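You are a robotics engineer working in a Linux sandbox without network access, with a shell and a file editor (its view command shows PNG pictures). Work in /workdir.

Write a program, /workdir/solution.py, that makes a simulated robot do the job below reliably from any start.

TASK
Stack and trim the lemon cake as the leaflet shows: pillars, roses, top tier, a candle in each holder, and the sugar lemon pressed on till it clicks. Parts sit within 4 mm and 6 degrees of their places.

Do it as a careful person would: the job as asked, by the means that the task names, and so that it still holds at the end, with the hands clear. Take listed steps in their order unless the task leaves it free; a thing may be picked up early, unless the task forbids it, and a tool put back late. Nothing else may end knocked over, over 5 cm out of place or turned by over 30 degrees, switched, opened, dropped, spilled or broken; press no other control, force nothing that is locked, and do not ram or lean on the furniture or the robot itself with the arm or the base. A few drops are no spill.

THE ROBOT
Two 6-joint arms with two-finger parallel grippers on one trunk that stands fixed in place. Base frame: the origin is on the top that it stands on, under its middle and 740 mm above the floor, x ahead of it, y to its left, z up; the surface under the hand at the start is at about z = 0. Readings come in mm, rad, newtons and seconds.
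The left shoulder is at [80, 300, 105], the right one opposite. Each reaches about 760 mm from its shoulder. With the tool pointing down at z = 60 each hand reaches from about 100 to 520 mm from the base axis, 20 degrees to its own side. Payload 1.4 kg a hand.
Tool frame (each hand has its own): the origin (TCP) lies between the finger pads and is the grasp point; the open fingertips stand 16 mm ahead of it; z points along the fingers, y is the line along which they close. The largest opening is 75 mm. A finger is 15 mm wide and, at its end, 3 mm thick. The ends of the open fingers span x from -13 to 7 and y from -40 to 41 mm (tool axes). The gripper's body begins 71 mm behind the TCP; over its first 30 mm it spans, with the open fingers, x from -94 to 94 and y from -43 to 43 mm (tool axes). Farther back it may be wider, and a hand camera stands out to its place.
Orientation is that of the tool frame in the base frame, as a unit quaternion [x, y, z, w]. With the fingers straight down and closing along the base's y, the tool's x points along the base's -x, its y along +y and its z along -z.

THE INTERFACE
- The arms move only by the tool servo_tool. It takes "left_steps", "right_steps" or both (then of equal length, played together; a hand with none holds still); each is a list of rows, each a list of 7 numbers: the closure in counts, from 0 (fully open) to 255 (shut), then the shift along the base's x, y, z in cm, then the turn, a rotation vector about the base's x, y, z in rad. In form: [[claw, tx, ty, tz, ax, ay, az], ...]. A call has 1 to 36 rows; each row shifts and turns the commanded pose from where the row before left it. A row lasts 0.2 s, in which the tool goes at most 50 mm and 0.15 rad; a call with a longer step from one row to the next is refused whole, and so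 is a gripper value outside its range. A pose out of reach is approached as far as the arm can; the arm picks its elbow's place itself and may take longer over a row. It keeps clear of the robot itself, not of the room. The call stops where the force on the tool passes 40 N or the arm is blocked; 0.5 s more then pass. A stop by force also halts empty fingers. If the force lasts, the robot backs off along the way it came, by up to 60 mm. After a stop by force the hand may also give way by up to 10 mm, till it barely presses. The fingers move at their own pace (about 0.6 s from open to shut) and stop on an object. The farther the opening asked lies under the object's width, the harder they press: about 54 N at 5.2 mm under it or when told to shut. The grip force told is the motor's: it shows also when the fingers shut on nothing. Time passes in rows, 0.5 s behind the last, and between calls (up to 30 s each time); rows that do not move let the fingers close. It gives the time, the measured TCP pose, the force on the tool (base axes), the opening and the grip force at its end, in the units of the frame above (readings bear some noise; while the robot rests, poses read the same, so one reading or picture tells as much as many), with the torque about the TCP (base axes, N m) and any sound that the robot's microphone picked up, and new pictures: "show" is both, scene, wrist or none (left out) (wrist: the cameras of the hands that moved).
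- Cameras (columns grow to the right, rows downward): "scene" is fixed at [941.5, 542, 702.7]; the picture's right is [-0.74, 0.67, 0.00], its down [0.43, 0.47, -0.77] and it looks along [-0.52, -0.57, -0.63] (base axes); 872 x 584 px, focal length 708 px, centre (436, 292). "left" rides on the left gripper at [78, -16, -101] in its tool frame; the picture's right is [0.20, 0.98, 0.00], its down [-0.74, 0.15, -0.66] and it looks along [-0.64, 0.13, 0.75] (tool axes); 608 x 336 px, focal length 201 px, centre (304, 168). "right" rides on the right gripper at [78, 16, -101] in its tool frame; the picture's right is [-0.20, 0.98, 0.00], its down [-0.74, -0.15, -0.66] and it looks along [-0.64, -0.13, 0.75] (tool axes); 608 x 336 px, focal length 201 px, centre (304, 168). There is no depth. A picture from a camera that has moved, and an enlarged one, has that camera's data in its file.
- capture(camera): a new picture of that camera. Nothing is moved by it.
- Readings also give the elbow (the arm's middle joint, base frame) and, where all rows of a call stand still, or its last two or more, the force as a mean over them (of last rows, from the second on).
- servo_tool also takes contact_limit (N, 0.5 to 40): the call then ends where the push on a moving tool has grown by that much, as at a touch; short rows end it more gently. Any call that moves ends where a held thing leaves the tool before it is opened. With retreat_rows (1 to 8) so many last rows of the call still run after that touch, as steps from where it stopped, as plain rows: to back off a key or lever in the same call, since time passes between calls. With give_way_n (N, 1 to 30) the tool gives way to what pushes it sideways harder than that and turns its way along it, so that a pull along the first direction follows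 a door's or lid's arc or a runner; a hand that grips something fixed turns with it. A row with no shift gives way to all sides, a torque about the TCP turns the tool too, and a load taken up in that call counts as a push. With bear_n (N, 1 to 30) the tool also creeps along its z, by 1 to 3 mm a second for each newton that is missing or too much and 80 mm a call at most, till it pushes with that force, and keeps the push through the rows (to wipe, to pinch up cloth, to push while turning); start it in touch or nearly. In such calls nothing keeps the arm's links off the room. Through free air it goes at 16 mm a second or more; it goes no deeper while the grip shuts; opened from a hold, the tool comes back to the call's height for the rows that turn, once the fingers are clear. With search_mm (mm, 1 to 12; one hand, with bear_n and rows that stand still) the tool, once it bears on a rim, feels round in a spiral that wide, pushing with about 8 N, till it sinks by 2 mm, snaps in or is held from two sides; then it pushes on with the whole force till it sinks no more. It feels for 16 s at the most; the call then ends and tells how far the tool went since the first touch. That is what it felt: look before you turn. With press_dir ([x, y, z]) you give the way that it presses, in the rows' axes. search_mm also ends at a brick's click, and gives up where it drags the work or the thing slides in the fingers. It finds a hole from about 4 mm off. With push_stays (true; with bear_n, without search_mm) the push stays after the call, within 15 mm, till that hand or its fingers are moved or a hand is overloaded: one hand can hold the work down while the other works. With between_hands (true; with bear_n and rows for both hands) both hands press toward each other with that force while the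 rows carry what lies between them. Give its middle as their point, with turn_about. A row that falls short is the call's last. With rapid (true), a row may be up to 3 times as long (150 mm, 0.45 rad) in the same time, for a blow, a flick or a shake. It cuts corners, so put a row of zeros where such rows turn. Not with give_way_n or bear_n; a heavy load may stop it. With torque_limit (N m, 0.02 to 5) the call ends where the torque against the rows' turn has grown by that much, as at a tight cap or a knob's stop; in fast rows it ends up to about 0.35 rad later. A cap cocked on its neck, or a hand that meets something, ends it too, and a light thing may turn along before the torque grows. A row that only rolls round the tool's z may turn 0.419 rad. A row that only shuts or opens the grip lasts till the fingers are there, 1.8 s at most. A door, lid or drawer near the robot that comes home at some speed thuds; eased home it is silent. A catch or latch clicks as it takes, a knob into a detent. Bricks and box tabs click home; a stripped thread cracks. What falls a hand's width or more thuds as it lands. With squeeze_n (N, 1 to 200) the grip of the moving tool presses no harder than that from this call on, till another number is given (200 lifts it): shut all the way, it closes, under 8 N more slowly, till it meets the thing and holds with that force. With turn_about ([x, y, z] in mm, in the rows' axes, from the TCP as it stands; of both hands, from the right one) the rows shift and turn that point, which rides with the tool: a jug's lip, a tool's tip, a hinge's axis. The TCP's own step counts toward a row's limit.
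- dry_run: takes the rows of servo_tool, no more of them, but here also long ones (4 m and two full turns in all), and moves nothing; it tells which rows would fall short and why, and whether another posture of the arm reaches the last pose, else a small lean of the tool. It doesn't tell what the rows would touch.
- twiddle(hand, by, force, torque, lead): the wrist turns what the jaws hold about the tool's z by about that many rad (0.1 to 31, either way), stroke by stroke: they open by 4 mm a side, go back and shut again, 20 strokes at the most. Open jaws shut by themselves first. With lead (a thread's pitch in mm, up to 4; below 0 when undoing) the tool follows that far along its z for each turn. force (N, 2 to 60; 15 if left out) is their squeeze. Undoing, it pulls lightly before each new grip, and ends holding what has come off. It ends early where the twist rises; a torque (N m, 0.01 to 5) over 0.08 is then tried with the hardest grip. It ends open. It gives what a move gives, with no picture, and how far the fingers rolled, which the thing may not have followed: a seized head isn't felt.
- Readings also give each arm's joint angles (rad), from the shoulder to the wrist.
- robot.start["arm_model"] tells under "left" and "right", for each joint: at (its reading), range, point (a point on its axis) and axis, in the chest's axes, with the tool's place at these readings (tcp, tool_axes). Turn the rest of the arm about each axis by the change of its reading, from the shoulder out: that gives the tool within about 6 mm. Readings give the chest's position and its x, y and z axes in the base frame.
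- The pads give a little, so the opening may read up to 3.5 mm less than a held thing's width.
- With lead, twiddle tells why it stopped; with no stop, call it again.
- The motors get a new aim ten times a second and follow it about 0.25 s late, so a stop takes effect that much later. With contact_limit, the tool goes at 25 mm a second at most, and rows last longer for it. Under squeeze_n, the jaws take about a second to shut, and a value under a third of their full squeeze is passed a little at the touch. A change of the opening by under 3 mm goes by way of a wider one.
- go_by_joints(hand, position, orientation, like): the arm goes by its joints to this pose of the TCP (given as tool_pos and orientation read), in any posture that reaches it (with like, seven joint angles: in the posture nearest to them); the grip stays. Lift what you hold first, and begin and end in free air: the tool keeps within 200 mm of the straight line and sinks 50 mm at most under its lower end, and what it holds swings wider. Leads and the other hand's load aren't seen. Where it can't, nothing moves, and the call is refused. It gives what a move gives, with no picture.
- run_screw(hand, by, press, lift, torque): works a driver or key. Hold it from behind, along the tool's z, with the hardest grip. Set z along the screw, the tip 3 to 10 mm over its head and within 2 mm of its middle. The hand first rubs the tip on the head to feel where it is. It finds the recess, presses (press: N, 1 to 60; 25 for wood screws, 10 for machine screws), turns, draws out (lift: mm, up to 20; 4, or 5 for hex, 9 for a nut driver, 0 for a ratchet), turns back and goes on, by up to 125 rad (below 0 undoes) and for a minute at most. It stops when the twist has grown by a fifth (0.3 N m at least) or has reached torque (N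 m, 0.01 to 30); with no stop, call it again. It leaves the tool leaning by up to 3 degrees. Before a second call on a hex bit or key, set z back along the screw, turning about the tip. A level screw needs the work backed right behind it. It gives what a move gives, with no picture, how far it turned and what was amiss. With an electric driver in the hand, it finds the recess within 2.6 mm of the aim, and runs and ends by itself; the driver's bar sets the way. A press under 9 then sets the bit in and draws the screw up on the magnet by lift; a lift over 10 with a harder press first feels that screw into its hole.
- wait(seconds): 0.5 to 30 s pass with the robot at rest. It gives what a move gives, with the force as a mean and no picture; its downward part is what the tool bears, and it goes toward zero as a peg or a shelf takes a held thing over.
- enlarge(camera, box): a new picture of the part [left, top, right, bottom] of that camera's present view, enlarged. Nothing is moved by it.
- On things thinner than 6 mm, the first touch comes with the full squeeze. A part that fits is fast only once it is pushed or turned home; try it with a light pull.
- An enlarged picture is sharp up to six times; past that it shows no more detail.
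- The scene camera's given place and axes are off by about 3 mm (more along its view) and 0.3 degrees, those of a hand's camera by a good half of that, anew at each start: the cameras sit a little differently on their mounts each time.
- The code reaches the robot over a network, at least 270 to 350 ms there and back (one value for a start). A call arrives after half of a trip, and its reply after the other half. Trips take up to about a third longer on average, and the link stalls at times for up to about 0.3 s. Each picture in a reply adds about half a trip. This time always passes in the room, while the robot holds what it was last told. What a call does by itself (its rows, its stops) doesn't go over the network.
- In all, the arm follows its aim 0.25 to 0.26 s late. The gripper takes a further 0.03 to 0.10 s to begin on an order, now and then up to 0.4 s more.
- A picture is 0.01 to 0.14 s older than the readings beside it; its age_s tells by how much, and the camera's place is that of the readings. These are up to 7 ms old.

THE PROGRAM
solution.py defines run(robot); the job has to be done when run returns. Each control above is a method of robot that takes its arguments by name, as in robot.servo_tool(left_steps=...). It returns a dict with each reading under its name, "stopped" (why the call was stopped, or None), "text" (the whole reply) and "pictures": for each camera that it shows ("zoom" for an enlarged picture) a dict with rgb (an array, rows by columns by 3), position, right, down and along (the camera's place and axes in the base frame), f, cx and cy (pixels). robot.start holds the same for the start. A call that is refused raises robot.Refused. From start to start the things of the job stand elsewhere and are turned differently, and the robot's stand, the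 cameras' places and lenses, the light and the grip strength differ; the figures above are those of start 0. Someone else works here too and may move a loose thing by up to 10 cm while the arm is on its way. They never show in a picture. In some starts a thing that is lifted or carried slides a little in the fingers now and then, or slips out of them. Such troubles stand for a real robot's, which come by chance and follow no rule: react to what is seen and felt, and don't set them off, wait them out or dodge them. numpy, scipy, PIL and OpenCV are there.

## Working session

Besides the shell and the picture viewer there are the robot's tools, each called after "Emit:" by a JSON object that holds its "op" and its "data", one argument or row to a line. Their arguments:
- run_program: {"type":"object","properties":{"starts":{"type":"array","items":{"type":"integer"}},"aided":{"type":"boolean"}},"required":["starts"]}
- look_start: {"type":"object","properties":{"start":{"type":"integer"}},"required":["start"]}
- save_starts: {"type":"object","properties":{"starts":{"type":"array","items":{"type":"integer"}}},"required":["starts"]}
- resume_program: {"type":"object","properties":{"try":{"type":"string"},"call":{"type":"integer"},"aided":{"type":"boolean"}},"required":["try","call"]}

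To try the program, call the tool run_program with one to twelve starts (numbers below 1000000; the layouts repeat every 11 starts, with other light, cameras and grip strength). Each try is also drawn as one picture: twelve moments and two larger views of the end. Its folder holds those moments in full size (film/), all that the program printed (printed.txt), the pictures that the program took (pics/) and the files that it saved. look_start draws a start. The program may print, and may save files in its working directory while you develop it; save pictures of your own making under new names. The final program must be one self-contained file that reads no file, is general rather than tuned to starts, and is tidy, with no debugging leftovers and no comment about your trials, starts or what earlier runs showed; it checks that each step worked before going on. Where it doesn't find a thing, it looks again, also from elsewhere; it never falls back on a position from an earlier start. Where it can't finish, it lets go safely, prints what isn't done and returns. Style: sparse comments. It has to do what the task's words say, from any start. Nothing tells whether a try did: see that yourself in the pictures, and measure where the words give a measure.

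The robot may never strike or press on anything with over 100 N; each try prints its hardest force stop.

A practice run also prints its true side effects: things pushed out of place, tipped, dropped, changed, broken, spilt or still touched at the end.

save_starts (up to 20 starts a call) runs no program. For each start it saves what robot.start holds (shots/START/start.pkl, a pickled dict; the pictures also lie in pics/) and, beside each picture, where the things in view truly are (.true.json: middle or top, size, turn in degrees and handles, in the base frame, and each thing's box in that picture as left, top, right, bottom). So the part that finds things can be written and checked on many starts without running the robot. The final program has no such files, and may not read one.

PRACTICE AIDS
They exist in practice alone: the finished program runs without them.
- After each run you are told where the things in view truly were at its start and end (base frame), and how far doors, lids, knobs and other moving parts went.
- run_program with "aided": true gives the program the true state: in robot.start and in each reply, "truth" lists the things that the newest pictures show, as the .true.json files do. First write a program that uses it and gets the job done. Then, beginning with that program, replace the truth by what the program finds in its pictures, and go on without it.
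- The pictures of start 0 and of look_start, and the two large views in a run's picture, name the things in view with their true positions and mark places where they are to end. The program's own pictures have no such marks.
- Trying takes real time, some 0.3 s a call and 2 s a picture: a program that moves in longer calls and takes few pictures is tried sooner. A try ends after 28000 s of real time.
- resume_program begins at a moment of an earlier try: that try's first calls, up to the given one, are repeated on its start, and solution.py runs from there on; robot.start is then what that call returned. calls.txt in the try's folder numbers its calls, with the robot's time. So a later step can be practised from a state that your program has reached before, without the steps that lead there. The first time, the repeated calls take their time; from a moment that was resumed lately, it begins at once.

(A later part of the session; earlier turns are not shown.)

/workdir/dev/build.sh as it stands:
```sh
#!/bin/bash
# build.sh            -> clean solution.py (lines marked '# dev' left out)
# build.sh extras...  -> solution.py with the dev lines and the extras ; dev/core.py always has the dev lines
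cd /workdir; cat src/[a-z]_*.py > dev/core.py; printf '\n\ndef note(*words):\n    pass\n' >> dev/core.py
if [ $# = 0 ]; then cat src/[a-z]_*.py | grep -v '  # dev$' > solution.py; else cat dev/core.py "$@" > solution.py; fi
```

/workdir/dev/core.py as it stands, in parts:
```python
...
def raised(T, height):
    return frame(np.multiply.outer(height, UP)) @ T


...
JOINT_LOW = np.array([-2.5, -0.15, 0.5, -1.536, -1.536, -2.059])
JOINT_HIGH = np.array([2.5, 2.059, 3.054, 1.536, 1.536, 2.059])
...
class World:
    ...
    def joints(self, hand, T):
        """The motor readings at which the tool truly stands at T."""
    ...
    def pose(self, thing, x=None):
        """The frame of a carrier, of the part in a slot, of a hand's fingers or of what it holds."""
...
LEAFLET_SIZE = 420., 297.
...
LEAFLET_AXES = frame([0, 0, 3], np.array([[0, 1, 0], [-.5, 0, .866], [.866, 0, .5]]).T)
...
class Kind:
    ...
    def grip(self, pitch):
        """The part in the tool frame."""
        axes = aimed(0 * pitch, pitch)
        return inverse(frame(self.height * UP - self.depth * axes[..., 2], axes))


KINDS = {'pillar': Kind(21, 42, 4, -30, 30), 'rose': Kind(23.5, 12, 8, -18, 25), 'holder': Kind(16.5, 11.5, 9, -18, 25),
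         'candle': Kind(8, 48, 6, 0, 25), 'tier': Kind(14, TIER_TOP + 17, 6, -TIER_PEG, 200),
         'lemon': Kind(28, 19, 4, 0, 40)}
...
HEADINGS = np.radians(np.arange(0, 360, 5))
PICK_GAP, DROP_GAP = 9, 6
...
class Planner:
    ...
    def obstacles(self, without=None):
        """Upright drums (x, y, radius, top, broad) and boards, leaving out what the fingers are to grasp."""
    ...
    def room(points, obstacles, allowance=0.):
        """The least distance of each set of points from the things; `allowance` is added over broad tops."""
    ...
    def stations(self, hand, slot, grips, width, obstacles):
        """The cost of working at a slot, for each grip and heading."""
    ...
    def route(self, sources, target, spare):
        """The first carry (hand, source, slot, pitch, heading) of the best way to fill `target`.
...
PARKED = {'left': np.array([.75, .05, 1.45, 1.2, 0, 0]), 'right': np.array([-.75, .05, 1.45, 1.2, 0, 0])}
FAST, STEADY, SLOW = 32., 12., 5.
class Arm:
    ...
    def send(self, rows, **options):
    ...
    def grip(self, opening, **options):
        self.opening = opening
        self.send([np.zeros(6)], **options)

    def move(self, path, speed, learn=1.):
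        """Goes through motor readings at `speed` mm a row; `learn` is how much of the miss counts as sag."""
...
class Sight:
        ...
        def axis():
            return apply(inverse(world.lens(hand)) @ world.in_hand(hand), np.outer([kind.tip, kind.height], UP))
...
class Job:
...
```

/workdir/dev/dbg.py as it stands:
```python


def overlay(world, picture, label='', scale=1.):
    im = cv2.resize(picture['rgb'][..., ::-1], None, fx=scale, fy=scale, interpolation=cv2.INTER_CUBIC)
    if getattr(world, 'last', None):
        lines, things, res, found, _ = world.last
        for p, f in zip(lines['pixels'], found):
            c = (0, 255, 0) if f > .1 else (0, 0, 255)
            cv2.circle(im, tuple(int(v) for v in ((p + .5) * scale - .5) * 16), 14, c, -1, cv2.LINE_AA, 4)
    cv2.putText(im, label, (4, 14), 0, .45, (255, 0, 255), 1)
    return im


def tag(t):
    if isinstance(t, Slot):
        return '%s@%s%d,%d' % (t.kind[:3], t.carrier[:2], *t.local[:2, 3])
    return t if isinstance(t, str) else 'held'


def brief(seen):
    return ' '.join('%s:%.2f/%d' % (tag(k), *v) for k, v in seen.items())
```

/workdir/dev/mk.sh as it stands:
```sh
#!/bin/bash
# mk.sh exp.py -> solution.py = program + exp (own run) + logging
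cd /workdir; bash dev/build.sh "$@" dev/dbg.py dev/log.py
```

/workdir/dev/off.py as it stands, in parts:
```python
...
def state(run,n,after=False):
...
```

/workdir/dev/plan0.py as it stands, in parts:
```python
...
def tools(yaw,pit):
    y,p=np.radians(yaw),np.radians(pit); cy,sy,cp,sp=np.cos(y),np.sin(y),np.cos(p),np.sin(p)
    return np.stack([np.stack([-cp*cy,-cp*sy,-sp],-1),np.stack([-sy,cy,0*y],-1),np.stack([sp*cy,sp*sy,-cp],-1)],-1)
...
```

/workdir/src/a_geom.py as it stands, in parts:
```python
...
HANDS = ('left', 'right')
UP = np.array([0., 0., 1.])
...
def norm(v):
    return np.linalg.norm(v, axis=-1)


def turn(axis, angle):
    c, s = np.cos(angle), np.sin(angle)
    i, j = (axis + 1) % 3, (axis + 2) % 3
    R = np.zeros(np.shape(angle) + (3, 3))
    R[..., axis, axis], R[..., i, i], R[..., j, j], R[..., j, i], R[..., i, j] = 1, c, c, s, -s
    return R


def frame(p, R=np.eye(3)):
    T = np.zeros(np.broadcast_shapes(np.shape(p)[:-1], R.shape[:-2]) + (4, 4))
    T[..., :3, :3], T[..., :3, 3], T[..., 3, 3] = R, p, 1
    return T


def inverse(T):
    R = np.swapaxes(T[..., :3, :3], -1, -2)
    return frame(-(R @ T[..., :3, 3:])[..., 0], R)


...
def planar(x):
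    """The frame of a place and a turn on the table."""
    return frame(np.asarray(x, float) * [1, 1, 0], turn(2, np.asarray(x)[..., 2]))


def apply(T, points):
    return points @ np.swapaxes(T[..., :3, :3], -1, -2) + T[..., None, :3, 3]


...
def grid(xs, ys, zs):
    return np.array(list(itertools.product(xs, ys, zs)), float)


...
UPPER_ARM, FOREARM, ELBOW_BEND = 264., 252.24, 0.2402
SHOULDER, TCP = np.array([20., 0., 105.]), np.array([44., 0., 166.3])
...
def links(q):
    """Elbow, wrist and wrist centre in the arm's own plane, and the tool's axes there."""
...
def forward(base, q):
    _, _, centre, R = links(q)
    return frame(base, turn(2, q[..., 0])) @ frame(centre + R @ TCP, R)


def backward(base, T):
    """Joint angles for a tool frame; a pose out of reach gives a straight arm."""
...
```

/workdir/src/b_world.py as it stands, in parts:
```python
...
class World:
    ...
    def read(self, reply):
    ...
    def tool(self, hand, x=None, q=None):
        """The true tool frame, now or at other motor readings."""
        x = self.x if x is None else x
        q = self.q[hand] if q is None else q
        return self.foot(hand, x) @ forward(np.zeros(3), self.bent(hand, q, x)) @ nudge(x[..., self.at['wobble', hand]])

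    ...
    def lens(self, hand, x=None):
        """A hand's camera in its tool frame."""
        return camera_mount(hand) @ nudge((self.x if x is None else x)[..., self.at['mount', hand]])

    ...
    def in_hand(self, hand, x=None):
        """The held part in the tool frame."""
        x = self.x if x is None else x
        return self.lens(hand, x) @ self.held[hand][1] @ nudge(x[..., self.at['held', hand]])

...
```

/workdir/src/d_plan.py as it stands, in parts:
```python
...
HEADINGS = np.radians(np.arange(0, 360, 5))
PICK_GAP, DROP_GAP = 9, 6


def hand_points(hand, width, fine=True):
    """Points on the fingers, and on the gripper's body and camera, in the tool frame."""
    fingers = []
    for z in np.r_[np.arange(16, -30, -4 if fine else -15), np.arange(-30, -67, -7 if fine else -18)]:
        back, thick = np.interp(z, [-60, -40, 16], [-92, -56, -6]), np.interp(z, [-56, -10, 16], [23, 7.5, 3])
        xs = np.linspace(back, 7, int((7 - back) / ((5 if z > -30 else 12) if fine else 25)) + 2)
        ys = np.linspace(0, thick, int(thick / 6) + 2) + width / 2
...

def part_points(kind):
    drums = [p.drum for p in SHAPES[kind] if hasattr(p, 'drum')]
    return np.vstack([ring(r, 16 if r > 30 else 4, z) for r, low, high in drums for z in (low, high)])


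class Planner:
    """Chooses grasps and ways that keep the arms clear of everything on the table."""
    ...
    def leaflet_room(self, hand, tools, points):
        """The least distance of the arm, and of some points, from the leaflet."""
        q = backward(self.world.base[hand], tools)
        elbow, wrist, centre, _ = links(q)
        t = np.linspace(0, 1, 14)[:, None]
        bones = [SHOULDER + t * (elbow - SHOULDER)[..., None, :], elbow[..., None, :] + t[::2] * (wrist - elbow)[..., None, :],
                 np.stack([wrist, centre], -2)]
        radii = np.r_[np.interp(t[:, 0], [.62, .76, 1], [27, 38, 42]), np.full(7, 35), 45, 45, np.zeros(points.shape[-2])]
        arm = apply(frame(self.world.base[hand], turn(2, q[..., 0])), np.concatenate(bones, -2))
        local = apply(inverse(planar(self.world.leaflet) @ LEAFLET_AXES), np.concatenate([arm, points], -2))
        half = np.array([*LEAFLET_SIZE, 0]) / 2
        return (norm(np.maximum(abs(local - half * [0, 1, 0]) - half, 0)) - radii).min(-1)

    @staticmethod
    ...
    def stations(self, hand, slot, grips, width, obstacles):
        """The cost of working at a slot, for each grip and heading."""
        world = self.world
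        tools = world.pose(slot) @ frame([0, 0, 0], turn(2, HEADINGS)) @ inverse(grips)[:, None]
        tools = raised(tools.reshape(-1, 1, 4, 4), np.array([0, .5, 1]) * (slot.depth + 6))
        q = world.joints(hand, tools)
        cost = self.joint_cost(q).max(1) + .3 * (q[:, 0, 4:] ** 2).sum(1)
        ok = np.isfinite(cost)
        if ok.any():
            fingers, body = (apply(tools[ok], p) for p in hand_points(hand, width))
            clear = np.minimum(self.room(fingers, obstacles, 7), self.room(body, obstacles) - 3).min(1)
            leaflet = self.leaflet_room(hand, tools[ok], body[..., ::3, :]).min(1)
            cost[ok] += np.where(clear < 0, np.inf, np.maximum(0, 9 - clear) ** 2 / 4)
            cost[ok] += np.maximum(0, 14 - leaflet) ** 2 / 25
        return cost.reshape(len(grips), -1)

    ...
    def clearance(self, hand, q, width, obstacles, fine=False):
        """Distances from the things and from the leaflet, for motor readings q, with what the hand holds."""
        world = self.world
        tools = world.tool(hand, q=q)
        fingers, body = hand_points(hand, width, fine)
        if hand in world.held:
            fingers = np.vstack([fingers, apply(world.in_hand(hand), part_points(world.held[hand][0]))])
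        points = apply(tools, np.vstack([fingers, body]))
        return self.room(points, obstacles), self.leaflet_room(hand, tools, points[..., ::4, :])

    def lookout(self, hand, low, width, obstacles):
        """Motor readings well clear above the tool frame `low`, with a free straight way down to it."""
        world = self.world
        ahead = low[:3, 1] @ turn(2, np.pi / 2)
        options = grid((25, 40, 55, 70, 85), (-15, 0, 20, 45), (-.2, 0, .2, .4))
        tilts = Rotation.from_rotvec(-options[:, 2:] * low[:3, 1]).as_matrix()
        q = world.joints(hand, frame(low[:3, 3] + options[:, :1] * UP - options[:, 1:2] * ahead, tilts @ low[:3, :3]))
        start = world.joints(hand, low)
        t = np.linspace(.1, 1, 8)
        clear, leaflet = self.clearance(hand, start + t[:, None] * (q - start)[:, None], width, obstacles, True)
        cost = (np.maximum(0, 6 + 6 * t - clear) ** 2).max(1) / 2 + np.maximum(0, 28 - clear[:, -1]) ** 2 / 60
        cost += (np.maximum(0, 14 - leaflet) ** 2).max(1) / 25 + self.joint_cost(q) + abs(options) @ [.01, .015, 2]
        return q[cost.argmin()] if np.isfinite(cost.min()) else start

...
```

View /workdir/v/a.png

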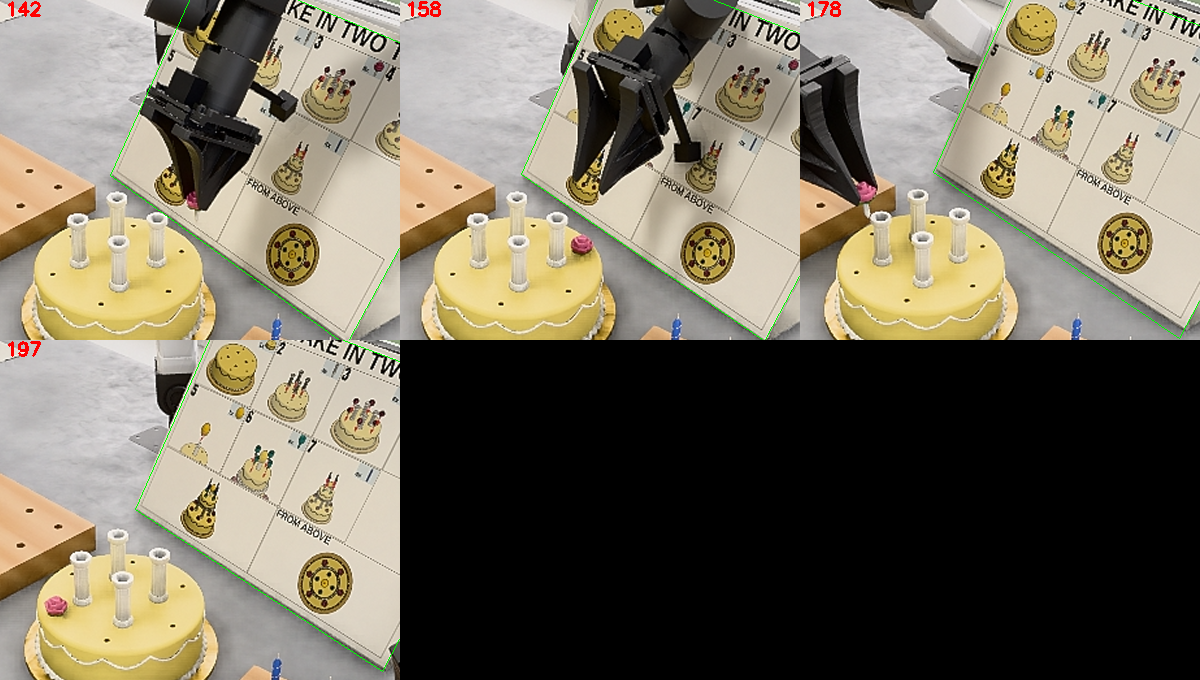

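```bash
cd /workdir && python - <<'EOF'
def sub(path, old, new):
    s = open(path).read()
    assert s.count(old) == 1, (path, old)
    open(path, 'w').write(s.replace(old, new))
sub('src/d_plan.py', '''        """The least distance of the arm, and of some points, from the leaflet."""
        q = backward(self.world.base[hand], tools)
        elbow, wrist, centre, _ = links(q)
        t = np.linspace(0, 1, 14)[:, None]
        bones = [SHOULDER + t * (elbow - SHOULDER)[..., None, :], elbow[..., None, :] + t[::2] * (wrist - elbow)[..., None, :],
                 np.stack([wrist, centre], -2)]
        radii = np.r_[np.interp(t[:, 0], [.62, .76, 1], [27, 38, 42]), np.full(7, 35), 45, 45, np.zeros(points.shape[-2])]
        arm = apply(frame(self.world.base[hand], turn(2, q[..., 0])), np.concatenate(bones, -2))
        local = apply(inverse(planar(self.world.leaflet) @ LEAFLET_AXES), np.concatenate([arm, points], -2))
        half = np.array([*LEAFLET_SIZE, 0]) / 2
        return (norm(np.maximum(abs(local - half * [0, 1, 0]) - half, 0)) - radii).min(-1)
''', '''        """The least distance of the arm, and of some points, from the leaflet; below 0 where they cut into it."""
        world = self.world
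        q = backward(world.base[hand], tools)
        elbow, wrist, centre, _ = links(q)
        sheet = inverse(planar(world.leaflet) @ LEAFLET_AXES @ frame([0, LEAFLET_SIZE[1] / 2, 0]))
        swung = sheet @ frame(world.base[hand], turn(2, q[..., 0]))
        upper = apply(inverse(swung @ frame(SHOULDER, turn(1, q[..., 1]))), LEAFLET_RIM * [1, np.sign(world.base[hand][1]), 1] @ RIM_AXES)
        along = np.clip(upper[..., 2], 0, UPPER_ARM + 20)
        sides = [abs(upper[..., k]) - np.interp(along, (160, 200), half) for k, half in enumerate(UPPER_ARM_HALF)]
        least = (box_gap(np.stack([*sides, abs(upper[..., 2] - along)], -1)) - 14).min(-1)
        t = np.linspace(0, 1, 7)[:, None]
        bones = np.concatenate([elbow[..., None, :] + t * (wrist - elbow)[..., None, :], centre[..., None, :]], -2)
        half = np.array([*LEAFLET_SIZE, 0]) / 2
        least = np.minimum(least, (box_gap(abs(apply(swung, bones)) - half) - ([35] * 6 + [45] * 2)).min(-1))
        return np.minimum(least, box_gap(abs(apply(sheet, points) + 50 * UP) - half - 50 * UP).min(-1))

    @staticmethod
    def leaflet_cost(room):
        return np.maximum(0, 14 - room) ** 2 / 25 + np.maximum(0, 5 - room) ** 2 / 3
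'''.replace(" * [1, np.sign(world.base[hand][1]), 1] @ RIM_AXES", " * [np.sign(world.base[hand][1]), 1, 1]"))
sub('src/d_plan.py', "cost[ok] += np.maximum(0, 14 - leaflet) ** 2 / 25", "cost[ok] += self.leaflet_cost(leaflet)")
sub('src/d_plan.py', "cost += (np.maximum(0, 14 - leaflet) ** 2).max(1) / 25 + ", "cost += self.leaflet_cost(leaflet.min(1)) + ")
sub('src/d_plan.py', "PICK_GAP, DROP_GAP = 9, 6\n", """PICK_GAP, DROP_GAP = 9, 6
UPPER_ARM_HALF = (12, 26), (11, 25)
LEAFLET_RIM = np.vstack([grid([210], np.arange(148.5, 0, -12), [0]), grid(np.arange(198, 0, -12), [148.5], [0])])


def box_gap(beyond):
    \"\"\"The distance from a box, from how far a point lies beyond it along each axis.\"\"\"
    return norm(np.maximum(beyond, 0)) + np.minimum(beyond.max(-1), 0)
""")
sub('src/d_plan.py', "leaflet = self.leaflet_room(hand, tools[ok], body[..., ::3, :]).min(1)",
    "leaflet = self.leaflet_room(hand, tools[ok], apply(tools[ok], hand_hull(hand, width))).min(1)")
sub('src/d_plan.py', "self.leaflet_room(hand, tools, points[..., ::4, :])", "self.leaflet_room(hand, tools, apply(tools, hand_hull(hand, width)))")
sub('src/d_plan.py', "def part_points(kind):", """def hand_hull(hand, width):
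    points = np.vstack(hand_points(hand, width, False))
    return points[ConvexHull(points).vertices]


def part_points(kind):""")
EOF
bash dev/mk.sh; cd dev; cat > tarm.py <<'EOF'
from off import *
import re
for d in sorted(glob.glob('/workdir/runs/'+sys.argv[1]+'*')):
    run=d.split('/')[-1]; log=open(d+'/log.txt').read().split('\n'); lean={int(l.split()[0]):int(re.search(r'(\d+) N',l)[1]) for l in log if 'leant' in l}
    last=None; o=''
    for l in log:
        x=l.split()
        if len(x)>4 and x[2]=='obs' and x[4] in HANDS and x[0]!=last:
            last=x[0]; w,h,pic,a=state(run,int(x[3])); P=Planner(w); T=w.tool(h)
            r=P.leaflet_room(h,T,apply(T,hand_hull(h,w.width[h]))); N=max([lean.get(int(x[0])-k,0) for k in (1,2)])
            if r<3 or N: o+=' %s%s:%.0f%s'%(h[0],x[0],r,'(%dN)'%N if N else '')
    print(run[-2:],o)
print(len(hand_hull('left',30)))
EOF
python tarm.py 017
```

```text
33  l225:-0 l227:-1 l231:-1 l235:-1 l238:-1
34  l34:1 l194:0 l213:2 l217:1(8N) l221:-0(11N) l225:-0(12N) l229:-1(14N) l234:-2(18N) l241:92(9N) l526:-2 l530:-1
35 
36 
37  l217:2 l219:-1 l223:-2 l226:-3 l352:3
38  r207:1
39  r159:-2 r161:-4 r171:-25
40  r195:1(7N) r197:1(4N) r201:2 r204:2 l585:2 l604:-4
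41  r631:2 r637:-5
42 
43 
26
```

```bash
cd /workdir && python - <<'EOF'
def sub(path, old, new):
    s = open(path).read()
    assert s.count(old) == 1, (path, old)
    open(path, 'w').write(s.replace(old, new))
sub('src/d_plan.py', """def hand_hull(hand, width):
    points = np.vstack(hand_points(hand, width, False))
    return points[ConvexHull(points).vertices]
""", """def hand_hull(hand, width):
    points = np.vstack(hand_points(hand, width, False))
    return np.vstack([points[ConvexHull(points).vertices], points[::5]])
""")
EOF
bash dev/mk.sh; cd dev; cat > troute.py <<'EOF'
# routes only, from the estimate after the bearings of a real run
from off import *
import core
def world_of(run):
    d=glob.glob(f'/workdir/runs/{run}*')[0]; n=None
    for l in open(d+'/log.txt'):
        x=l.split()
        if x[2]=='obs': n=int(x[3])
        if x[2]=='ROUTE': break
    w,_,_,_=state(run,n,True); w.last=None; return w
def margins(P,hand,slot,pitch,gap,heading=None):
    w=P.world; k=KINDS[slot.kind]; obs=P.obstacles(slot); c=P.stations(hand,slot,k.grip(np.array([pitch])),k.width+gap,obs)[0]
    if slot.kind=='tier' and heading is None: return ''
    j=c.argmin() if heading is None else int(round(heading/np.radians(5)))
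    T=raised(w.pose(slot)@planar([0,0,HEADINGS[j]])@inverse(k.grip(pitch)),np.array([0,.5,1])*(slot.depth+6)); f,b=(apply(T,p) for p in hand_points(hand,k.width+gap))
    cl=min(P.room(f,obs,7).min(),P.room(b,obs).min()-3); lf=P.leaflet_room(hand,T,apply(T,hand_hull(hand,k.width+gap))).min(); q=w.joints(hand,T); m=np.minimum(q-JOINT_LOW,JOINT_HIGH-q).min()
    return ('c%.0f'%cl if cl<5 else '')+('L%.0f'%lf if lf<7 else '')+('j%.2f'%m if m<.08 else '')
def simulate(w,kinds=None):
    P=Planner(w); o=''; cost=[]; core.note=lambda *a: cost.append(a[3]) if a[0]=='ROUTE' else None
    for kind in w.goal:
        side=w.base['right' if w.stock[kind][0].carrier=='block' else 'left']
        goals=sorted(w.goal[kind],key=lambda s:-norm(w.pose(s)[:2,3]-side[:2]*[1,.4])); o+=' | '+kind[:3]
        for i,g in enumerate(goals):
            while not g.filled:
                later=goals[i+1:]; waiting=[s for s in later if s.filled]; src=waiting or [s for s in w.stock[kind] if s.filled]
                if kinds and kind not in kinds: src[0].filled=False; g.filled=True; break
                try: hand,s,t,p,h=P.route(src,g,[] if waiting else later)
                except Trouble: o+=' NONE'; src[0].filled=False; g.filled=True; break
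                a=margins(P,hand,s,p,PICK_GAP,h); s.filled=False; b=margins(P,hand,t,p,DROP_GAP); t.filled=True
                o+=' %s%.0f'%(hand[0],np.degrees(p))+('(%.0f)'%cost[-1] if cost[-1]>12 else '')+('[%s>%s]'%(a,b) if a or b else '')+('' if t is g else '~')
    return o
if __name__=='__main__':
    for n in sys.argv[2:]: print(n,simulate(world_of('017_start'+n),None if sys.argv[1]=='all' else sys.argv[1].split(',')),flush=True)
EOF
(python troute.py all 33 34 35 36 37 38 > /tmp/r1 &  python troute.py all 39 40 41 42 43 > /tmp/r2; wait); cat /tmp/r1 /tmp/r2
```

```text
33  | pil r60[>L6] r50 r60 r45 | ros r55(20)[L5>c2] l40(15)[>c3L3] l45~ r40 l25 l45 l30 | tie r55 | hol l55 r45 l35 l40 | can l50 l50 l40 l40 | lem r60
34  | pil l60[L6>] r60 r55~ l35 r55 | ros l50(19)[>c3L2] l55(22)~ r65(14)[>c3] l25 l55 l30 l30 | tie r70 | hol l55 l40 l45 l35 | can l50 l40 l45 l35 | lem r65[>L7]
35  | pil l60[L5>] r50 r55~ l25 r55 | ros l15 l20[>L4] l25 l30 l25[>j0.05] l25 | tie l55 | hol l25 l25 l30 l25 | can l30 l25 l30 l25 | lem r60
36  | pil r45~ l35 r55 r65[>L7] r45 | ros l40[>c3] l50[>c3] l25 l40[>c5] l30 l40 | tie r55 | hol l45 l40 l45 l35 | can l50 l45 l45 l40 | lem r60
37  | pil r50 r35 r50 r40 | ros r50(15)[>c2] l35(22)~ r70(17)[>c3] r55 l30 l55 l35 | tie r50 | hol r45 r35 l45 l45 | can r50 r55 l45 l45 | lem r55
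38  | pil r50 r40 r40 r30 | ros r55(17)[>c1] l45(22)~ r70(16)[>c3] r50 l40 l45~ r40 l45 | tie r40 | hol r50 l55~ r35 l50 l55 | can r55[L7>] l55~ r50 l55 l55 | lem r55
39  | pil r60 r45 r50 r40 | ros r45(24)[j0.06>]~ r60(15)[>c2] l55(15)[>c2] l30(12)~ r40[L4>] l30 l-40(16)[>L6j0.02] l25 | tie r50 | hol l55 r45 l40 l40 | can l50 l50 l40 l40 | lem r60
40  | pil r45 r35 r40 r35 | ros l45(28)~ r40(22)[>c3L1] l55(19)[>c1L6] l45~ r40 l50 l45~ r40 l45 | tie r40 | hol l55~ r60 l55~ r40 l55[L4>] l50[>L2] | can l55~ r50 l55~ r40 l55 l55 | lem r50
41  | pil r45 r35 r35 r25 | ros r50(13)[j0.05>c3] l35(20)~ l70(14)[>c3] r45 l35 l40~ r40 l40 | tie r35 | hol r55 r35[L5j0.07>] l45 l55 | can l60 l60[>L5] l50 l55 | lem r45
42  | pil r45 l60[L5>] r40 r45 | ros l25(19)~ l65(14)[>c2] r55 l50(12)[>c3] l45~ r40 l25 l40 | tie r50 | hol l45 r50 l35 l45 | can l45 l55 l40 l45 | lem r55
43  | pil l65[L5>] r50 r65 r45 | ros l50[>c3] l15 l40[>c5] l25 l25 l25 | tie r55 | hol l40 l40 l25 l30 | can l30 l40 l25 l25 | lem r60
```

```bash
cd /workdir/dev && python - <<'EOF'
from off import *
run='017_start39'; last=None; prev=None
for l in open(f'/workdir/runs/{run}/log.txt'):
    x=l.split()
    if x[2]=='obs' and x[0]!=last and x[4] in HANDS and int(x[0])<420:
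        last=x[0]; w,name,pic,a=state(run,int(x[3]),True); c=w.x[w.at['cake']]*[1,1,57.3]
        if prev is None or abs(c-prev).max()>.7: print(x[0],name,c); prev=c
EOF
awk '$1>=194 && $1<=232' ../runs/017_start39/log.txt | grep -v '  obs\|leaflet\| grip ' | cut -c1-110; python - <<'EOF'
import re
for s in (36,37):
    for l in open(f'/workdir/runs/017_start{s}/log.txt'):
        if re.search('SLID|ACROSS',l) and int(l.split()[0])<130: print(s,l.strip()[:130])
EOF
grep -h -A1 SLID ../runs/017_start{33,40,42,43}/log.txt | cut -c1-110
```

```text
11 left [445.69 -26.79  94.03]
14 left [446.82 -28.7   94.19]
21 right [445.43 -27.3   93.91]
42 right [444.71 -27.63  93.84]
149 left [443.99 -27.69  93.76]
181 right [438.4  -28.08  96.66]
210 left [438.12 -29.06  96.7 ]
237 left [437.95 -29.89  96.66]
339 left [437.32 -30.9   96.6 ]
 194   375 ROUTE rose left 14.15 55.00 ros@tr70,25 ros@ca35,-60
 194   375 travel right 0.00
 195   394 travel left 0.00
 197   398 check cake 0.94/215 tray 0.88/351 block 1.00/55 tier 0.91/76 lemon 0.86/22
 198   398 look left 0.94 503.00 0.00 0 0.87 84.00
 200   402 look left 0.96 411.00 0.00 0 0.99 88.00
 203   406 at grasp [0.07 0.58 0.17]
 205   408 look left 0.88 375.00 0.00 0 0.98 102.00
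 205   408 grasped 21.50 [-0.08  0.38  7.85] 0.00
 207   414 place 12.82
 207   414 travel left 0.00
 209   418 check cake 0.86/76 tray 0.90/377 block 1.00/52 tier 0.91/76 lemon 0.91/22
 210   418 look left 0.94 464.00 0.96 136.00 0.00 0
 212   422 look left 0.93 313.00 0.98 147.00 0.00 0
 216   427 look left 0.96 307.00 0.98 150.00 0.00 0
 216   427 hover [-0.38 -0.07  0.9 ]
 217   429 entered [-0.29 -0.03 -2.  ] [ 2.2 -0.5  0.1]
 218   431 seated 0 [ 0.11 -0.55  0.53] [ 2.1 -0.6  2.5]
 219   431 look left 0.91 229.00 0.97 117.00 0.00 0
 219   431 home 0.01
 222   437 ROUTE rose left 5.55 40.00 ros@tr-70,25 ros@ca35,60
 222   437 travel left 0.00
 224   454 check cake 0.90/231 tray 0.90/346 block 1.00/55 tier 0.91/76 lemon 0.91/22
 225   454 look left 0.94 349.00 0.00 0 0.90 84.00
 227   458 look left 0.97 266.00 0.00 0 0.97 90.00
 230   463 at grasp [-0.26  0.22 -0.17]
 232   464 look left 0.94 180.00 0.00 0 0.99 81.00
 232   464 grasped 22.10 [0.44 0.14 8.03] -0.00
36 45    81 SLID [[-0.88  0.85 -4.12]
36 46    81 ACROSS 1.00 57.00 [-0.33  0.61  0.4   0.  ]
36 61   101 SLID [[-1.08  1.15 -4.54]
36 62   101 ACROSS 1.00 57.00 [-0.91  0.28  0.74  0.  ]
37 108   175 SLID [[ 0.23  0.9  -5.04]
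37 109   175 ACROSS 0.90 51.00 [0.59 0.44 0.9  0.  ]
 135   233 SLID [[-1.29 -0.42 -0.34]
 [ 1.   -0.72  2.34]]
--
  84   140 SLID [[-0.75 -0.59 -0.57]
 [ 0.84 -0.11  2.54]]
--
 506   872 SLID [[ 0.99  0.23 -3.63]
 [ 0.93  0.13 -1.92]]
--
  77   137 SLID [[-0.98 -0.43  0.95]
 [ 1.2  -0.69  2.25]]
```

```bash
cd /workdir; awk '$1>=22 && $1<=76' runs/017_start36/log.txt | grep -v '  obs\|leaflet\|check\|travel' | cut -c1-100 | sed 's/^ *//' | awk '{$2="";print}' | paste -sd'|' | cut -c1-3000; echo; grep -c SLID runs/017*/log.txt | paste -sd' '; grep -h ' home ' runs/017*/log.txt | awk '{print $4}' | python -c "
import sys,numpy as np; v=np.array([float(x) for x in sys.stdin]); print(len(v),np.percentile(v,[0,1,10,50,90,99,100]))"
```

```text
24  look right 0.93 203.00 0.00 0 0.85 59.00|26  look right 0.97 275.00 0.00 0 0.98 95.00|28  at grasp [0.31 0.09 0.57]|30  look right 0.95 198.00 0.00 0 0.87 62.00|30  grasped 18.70 [-0.21 -0.24 2.94] 0.01|32  place 0.01|35  look right 1.00 99.00 0.97 88.00 0.00 0|35  grip 0.97 88.00 0.98 88.00 0.14|37  look right 1.00 160.00 0.97 88.00 0.00 0|37  grip 0.97 88.00 1.00 88.00 0.39|41  look right 1.00 161.00 0.98 88.00 0.00 0|41  grip 0.98 88.00 0.97 88.00 0.28|41  hover [ 0.18 -0.46 -0.87]|42  entered [ 0.29 -0.18 1.22] [-0.4 -0.7 -0.2]|43  seated 0 [2.46 1.46 3.31] [ 0.3 -0.5 0.5]|44  seated 3 [2.33 1.58 0.72] [0.7 0.4 1.1]|45  look right 0.90 136.00 0.89 62.00 0.00 0|45  grip 0.89 62.00 0.98 61.00 2.02|45  SLID [[-0.88 0.85 -4.12]|46  ACROSS 1.00 57.00 [-0.33 0.61 0.4 0. ]|46  TROUBLE the pillar slid in the fingers|48  place 0.00|51  look right 1.00 71.00 0.99 87.00 0.00 0|51  grip 0.99 87.00 0.97 87.00 0.51|53  look right 1.00 136.00 1.00 88.00 0.00 0|53  grip 1.00 88.00 1.00 87.00 0.37|56  look right 1.00 150.00 0.99 87.00 0.00 0|56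  grip 0.99 87.00 0.98 88.00 0.25|56  hover [ 0.5 -0.28 -0.32]|57  entered [0.69 0.49 1.24] [-2.3 -2.3 1.6]|58  seated 0 [3.81 1.88 5.23] [-0.3 -0.4 0. ]|59  seated 3 [3.45 2. 3.64] [ 0.7 -0.3 1.9]|60  seated 6 [4.12 2.01 0.48] [-0.3 -0.6 2.3]|61  look right 0.97 141.00 0.82 62.00 0.00 0|61  grip 0.82 62.00 0.92 61.00 2.23|61  SLID [[-1.08 1.15 -4.54]|62  ACROSS 1.00 57.00 [-0.91 0.28 0.74 0. ]|62  TROUBLE the pillar slid in the fingers|64  place 0.00|67  look right 1.00 42.00 0.94 88.00 0.00 0|67  grip 0.94 88.00 0.94 88.00 0.43|69  look right 1.00 132.00 0.95 88.00 0.00 0|69  grip 0.95 88.00 0.93 88.00 0.32|72  look right 1.00 136.00 0.94 88.00 0.00 0|72  grip 0.94 88.00 0.94 88.00 0.55|72  hover [-0.35 0.31 -0.34]|73  entered [-0.27 0.67 1.92] [-1.6 -0.3 0.7]|74  seated 0 [-0.32 0.58 0.79] [ 0.8 -0.1 0.8]|75  look right 0.93 149.00 0.86 63.00 0.00 0|75  grip 0.86 63.00 0.92 62.00 0.66|75  home 0.92

runs/017_start33/log.txt:1 runs/017_start34/log.txt:0 runs/017_start35/log.txt:0 runs/017_start36/log.txt:3 runs/017_start37/log.txt:1 runs/017_start38/log.txt:0 runs/017_start39/log.txt:0 runs/017_start40/log.txt:1 runs/017_start41/log.txt:0 runs/017_start42/log.txt:1 runs/017_start43/log.txt:1
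232 [-1.31   -0.8987 -0.35    0.21    1.41    2.0083  2.08  ]
```

```bash
cd /workdir/dev; cat > slides.py <<'EOF'
from off import *
for d in sorted(sum([glob.glob(f'/workdir/runs/{a}*') for a in sys.argv[1:]],[])):
    run=d.split('/')[-1]; n=None; o=''; top=0; seen=False; W=[]
    for l in open(d+'/log.txt'):
        x=l.split()
        if len(x)<3: continue
        if x[2]=='obs' and x[4] in HANDS: n=int(x[3])
        if x[2]=='grasped': seen=False; w0=float(x[3])
        if x[2]=='entered' and not seen:
            seen=True; w,h,pic,a=state(run,n); kind=w.held[h][0]; k=KINDS[kind]; P=np.outer([k.tip,k.height],UP)
            T0=w.lens(h)@w.held[h][1]; d_=apply(w.in_hand(h),P)-apply(T0,P); m=norm(d_).max(); top=max(top,m); W.append(w.width[h]-w0)
            if m>2.2 or abs(W[-1])>.6: o+=' %s@%s tip%s grip%s dw%.1f'%(kind,x[0],d_[0].round(1),d_[1].round(1),W[-1])
    print(run[-2:],'max %.1f'%top,o)
EOF
python slides.py 017
```

```text
33 max 2.1  holder@438 tip[ 0.4 -0.1 -0.3] grip[ 0.2 -0.3  0. ] dw-0.8
34 max 3.2  pillar@101 tip[-0.  -2.6 -0.9] grip[-1.1  0.2  0.8] dw0.0 tier@386 tip[ 1.9  0.4 -2.5] grip[ 1.7  0.8 -2.2] dw0.0
35 max 2.0 
36 max 1.8 
37 max 7.1  pillar@120 tip[ 3.1 -2.8 -5.7] grip[ 0.  -0.1 -1.7] dw-0.7
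38 max 1.5 
39 max 2.2 
40 max 1.9 
41 max 2.5  pillar@43 tip[ 0.7 -2.2 -1.2] grip[-0.1 -0.4 -0.3] dw0.0 pillar@124 tip[ 0.5 -2.3 -0.6] grip[-0.6 -0.3 -0. ] dw0.0
42 max 1.2 
43 max 1.6 
```

```bash
cd /workdir; cat > dev/inspect_stats.py <<'EOF'
import sys,glob,re,numpy as np
np.set_printoptions(precision=2,suppress=True,linewidth=200)
R={}
for f in sum([glob.glob(f'/workdir/runs/{a}*/log.txt') for a in sys.argv[1:]],[]):
    for l in open(f):
        if 'INSPECT' in l:
            x=l.split(); v=[float(k) for k in re.findall(r'-?\d+\.?\d*',' '.join(x[4:]))]; R.setdefault(x[3][:3],[]).append(v)
for k,v in R.items():
    v=np.array(v); ok=v[:,3]>=15; u=v[ok]
    print(k,len(v),'seen',ok.sum(),'share0 pct',np.percentile(u[:,0],[0,2,10,50]),'share1',np.percentile(u[:,2],[0,2,10,50]),'dz',np.percentile(u[:,6],[0,2,50,98,100]),'tilt',np.percentile(np.hypot(u[:,7],u[:,8]),[50,90,98,100]),'xy',np.hypot(u[:,4],u[:,5]).max().round(2))
EOF
python dev/inspect_stats.py 017; grep -h "seated\|heard" runs/017_start3[3-7]/log.txt | grep -B3 -A1 heard | cut -c1-90 | head -30
```

```text
pil 244 seen 183 share0 pct [0.5  0.72 0.91 0.98] share1 [0.82 0.89 0.94 0.98] dz [-1.75 -0.95  0.43  1.83  1.98] tilt [0.94 2.57 3.31 4.15] xy 0.84
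ros 300 seen 240 share0 pct [0.48 0.67 0.74 0.8 ] share1 [0.6  0.7  0.75 0.8 ] dz [-1.78 -1.28 -0.33  0.81  1.27] tilt [1.72 2.82 4.78 6.01] xy 0.88
tie 40 seen 40 share0 pct [0.82 0.87 0.92 0.94] share1 [0.84 0.87 0.91 0.95] dz [-1.34 -1.29 -0.18  1.81  2.12] tilt [0.23 0.61 1.16 1.26] xy 1.57
hol 120 seen 115 share0 pct [0.25 0.5  0.66 0.89] share1 [0.35 0.55 0.7  0.9 ] dz [-0.79 -0.61 -0.13  0.62  0.68] tilt [0.66 1.12 1.24 1.4 ] xy 0.59
can 80 seen 80 share0 pct [0.83 0.89 0.94 0.99] share1 [0.85 0.88 0.95 0.99] dz [-1.32 -1.27 -0.49  0.44  0.59] tilt [0.25 0.41 0.67 0.69] xy 0.71
lem 10 seen 10 share0 pct [0.97 0.98 1.   1.  ] share1 [0.97 0.98 1.   1.  ] dz [-0.11 -0.1   0.26  0.53  0.53] tilt [0.4  0.91 1.28 1.37] xy 0.28
 635  1111 seated 0 [ 0.49 -0.09  1.86] [ 1.6 -0.3  0.7]
 636  1112 seated 3 [ 0.9  -0.55 -1.01] [ 0.8 -1.6  1.6]
 666  1168 seated 0 [0.53 1.05 2.76] [0.9 0.8 1. ]
 667  1169   REPLY None heard: snap
 667  1169 seated 3 [ 0.79  1.57 -0.71] [1.6 1.2 2. ]
--
 588  1002 seated 0 [-0.35 -1.01 -0.28] [ 2.2 -0.1  1. ]
 615  1043 seated 0 [-0.01 -0.92 -0.06] [ 1.  -1.5  0.6]
 645  1099 seated 0 [-0.11  0.84  1.92] [2.2 1.2 2.7]
 646  1100   REPLY None heard: snap
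 646  1100 seated 3 [0.65 1.75 0.51] [ 0.5  0.2 -0.1]
--
 609  1068 seated 0 [0.89 1.49 1.8 ] [-2.5 -2.3 -1.1]
 610  1070 seated 3 [0.74 2.03 1.6 ] [1.1 1.3 1.6]
 611  1071 seated 6 [1.33 1.78 1.87] [1.2 1.2 1.6]
 612  1073   REPLY None heard: snap
 612  1073 seated 9 [1.08 1.83 0.42] [ 0.6 -0.1  2.4]
--
 645  1115 seated 0 [0.89 0.01 1.12] [0.4 0.1 1.3]
 646  1116 seated 3 [2.   0.72 0.96] [ 0.2 -0.8  2.2]
 647  1117 seated 6 [1.67 1.01 0.64] [ 0.7 -0.6  1.7]
 648  1118   REPLY None heard: snap
 648  1118 seated 9 [ 1.77  1.49 -0.32] [ 0.4 -1.2  2.7]
--
 642  1094 seated 3 [ 0.45 -0.12 -0.14] [ 0.7 -2.1  1.1]
 670  1137 seated 0 [ 0.54 -0.87  0.39] [ 1.1 -1.3  0.7]
 701  1193 seated 0 [0.15 0.21 1.14] [1.2 1.3 2.2]
 702  1194   REPLY None heard: snap
 702  1194 seated 3 [0.47 0.18 0.17] [4.  0.9 3.3]
```

```bash
cd /workdir; cat > dev/e9.py <<'EOF'


def run(robot):
    J = Job(robot); w = J.world
    for h, arm in J.arms.items():
        up = np.maximum(w.q[h] - [0, .25, 0, 0, 0, 0], JOINT_LOW + .1)
        arm.move([up, PARKED[h]], FAST, .7)
    h = 'right'; arm = J.arms[h]
    def pos(): return forward(w.base[h], w.q[h])[:3, 3]
    def back(label):
        arm.move([PARKED[h]], FAST, 0); print(label, 'miss', pos() - forward(w.base[h], PARKED[h])[:3, 3], (w.q[h] - PARKED[h]) * 1000)
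    def short():
        arm.move([np.array([-.75, .4, 1., 1.3, 0, 0])], FAST, 0)
        arm.send([np.array([0, 0, 3., 0, 0, 0])] * 8); print(arm.reply['text'].split('\n')[0][:20], [l[:150] for l in arm.reply['text'].split('\n') if 'reach' in l], pos())
        r = robot.wait(seconds=1); w.read(r); print(' after wait', pos()); return r
    def sync(r):
        t = r['time']
        r = robot.go_by_joints(hand=h, position=list(map(float, r[h + '_tool_pos'])), orientation=list(map(float, r[h + '_orientation'])), like=list(map(float, r[h + '_joint angles'])))
        arm.aim = forward(w.base[h], w.q[h]); p = pos(); w.read(r); print(' sync moved', pos() - p, r['time'] - t, r['stopped'], [l[:200] for l in r['text'].split('\n') if not l.startswith(('left_', 'right_', 'time', 'chest'))])
    back('plain')
    short(); back('no sync')
    sync(robot.wait(seconds=.5)); arm.move([np.array([-.75, .4, 1., 1.3, 0, 0])], FAST, 0); back('synced at park')
    sync(short()); back('synced at once')
EOF
bash dev/mk.sh dev/e9.py
```

```text
(no output)
```

Emit:
{"op": "run_program", "data": {
  "starts": [38]
}}

```text
start 38: the program ran to its end; ended at 29 s after 16 calls; force stops 0; side effects: none; picture: runs/018_start38/film.png
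truly, at the start (base frame, mm): bottom cake tier middle [487.0, -89.0, 33.0], turned 75.0 degrees; cake pillar middle [461.0, -340.0, 49.0], turned 92.0 degrees; cake pillar middle [459.0, -285.0, 49.0], turned 92.0 degrees; cake pillar middle [401.0, -343.0, 49.0], turned 92.0 degrees; cake pillar middle [399.0, -288.0, 49.0], turned 92.0 degrees; sugar rose middle [517.0, 211.0, 25.0], turned 77.0 degrees; sugar rose middle [532.0, 279.0, 25.0], turned 77.0 degrees; sugar rose middle [548.0, 347.0, 25.0], turned 77.0 degrees; sugar rose middle [468.0, 222.0, 25.0], turned 77.0 degrees; sugar rose middle [484.0, 290.0, 25.0], turned 77.0 degrees; sugar rose middle [499.0, 358.0, 25.0], turned 77.0 degrees; top cake tier middle [475.0, -445.0, 82.0], turned 92.0 degrees; candle holder middle [414.0, 221.0, 22.0], turned 77.0 degrees; cake candle middle [365.0, 232.0, 38.0], turned 77.0 degrees; candle holder middle [426.0, 275.0, 22.0], turned 77.0 degrees; cake candle middle [377.0, 286.0, 38.0], turned 77.0 degrees
truly, at the end (base frame, mm): bottom cake tier middle [487.0, -89.0, 33.0], turned 75.0 degrees; cake pillar middle [461.0, -340.0, 49.0], turned 92.0 degrees; cake pillar middle [459.0, -285.0, 49.0], turned 92.0 degrees; cake pillar middle [401.0, -343.0, 49.0], turned 92.0 degrees; cake pillar middle [399.0, -288.0, 49.0], turned 92.0 degrees; sugar rose middle [517.0, 211.0, 25.0], turned 77.0 degrees; sugar rose middle [532.0, 279.0, 25.0], turned 77.0 degrees; sugar rose middle [548.0, 347.0, 25.0], turned 77.0 degrees; sugar rose middle [468.0, 222.0, 25.0], turned 77.0 degrees; sugar rose middle [484.0, 290.0, 25.0], turned 77.0 degrees; sugar rose middle [499.0, 358.0, 25.0], turned 77.0 degrees; top cake tier middle [475.0, -445.0, 82.0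], turned 92.0 degrees; candle holder middle [414.0, 221.0, 22.0], turned 77.0 degrees; cake candle middle [365.0, 232.0, 38.0], turned 77.0 degrees; candle holder middle [426.0, 275.0, 22.0], turned 77.0 degrees; cake candle middle [377.0, 286.0, 38.0], turned 77.0 degrees
plain miss [ 0.07  0.3  -0.2 ] [ 0.31  3.33 -3.78  4.69  0.56  1.56]
time: 10.8 ['right hand out of reach, approached as far as the arm can: row 2 (row 2: joint 4 at its end (1 is at the shoulder); short by 24.0 mm and 0.0 rad)'] [ 375.2 -593.7  251. ]
 after wait [ 375.6 -594.3  252.9]
no sync miss [-10.73   9.    -3.1 ] [-4.28 -4.73  5.24 53.29  5.64 -6.53]
 sync moved [-0.2  0.1 -0.1] 1.1000000000000014 None []
synced at park miss [-0.63 -1.4  -1.1 ] [ -6.01   1.09   3.3   -3.81   6.07 -10.  ]
time: 23.9 ['right hand out of reach, approached as far as the arm can: row 2 (row 2: joint 4 at its end (1 is at the shoulder); short by 21.0 mm and 0.0 rad)'] [ 373.4 -591.   255.9]
 after wait [ 373.6 -591.1  256. ]
 sync moved [ 2.2 -1.5 -0.8] 1.1000000000000014 None []
synced at once miss [-0.63 -1.    0.2 ] [-5.15  1.54 -2.57  1.49  4.73 -4.88]
real 27 s
```

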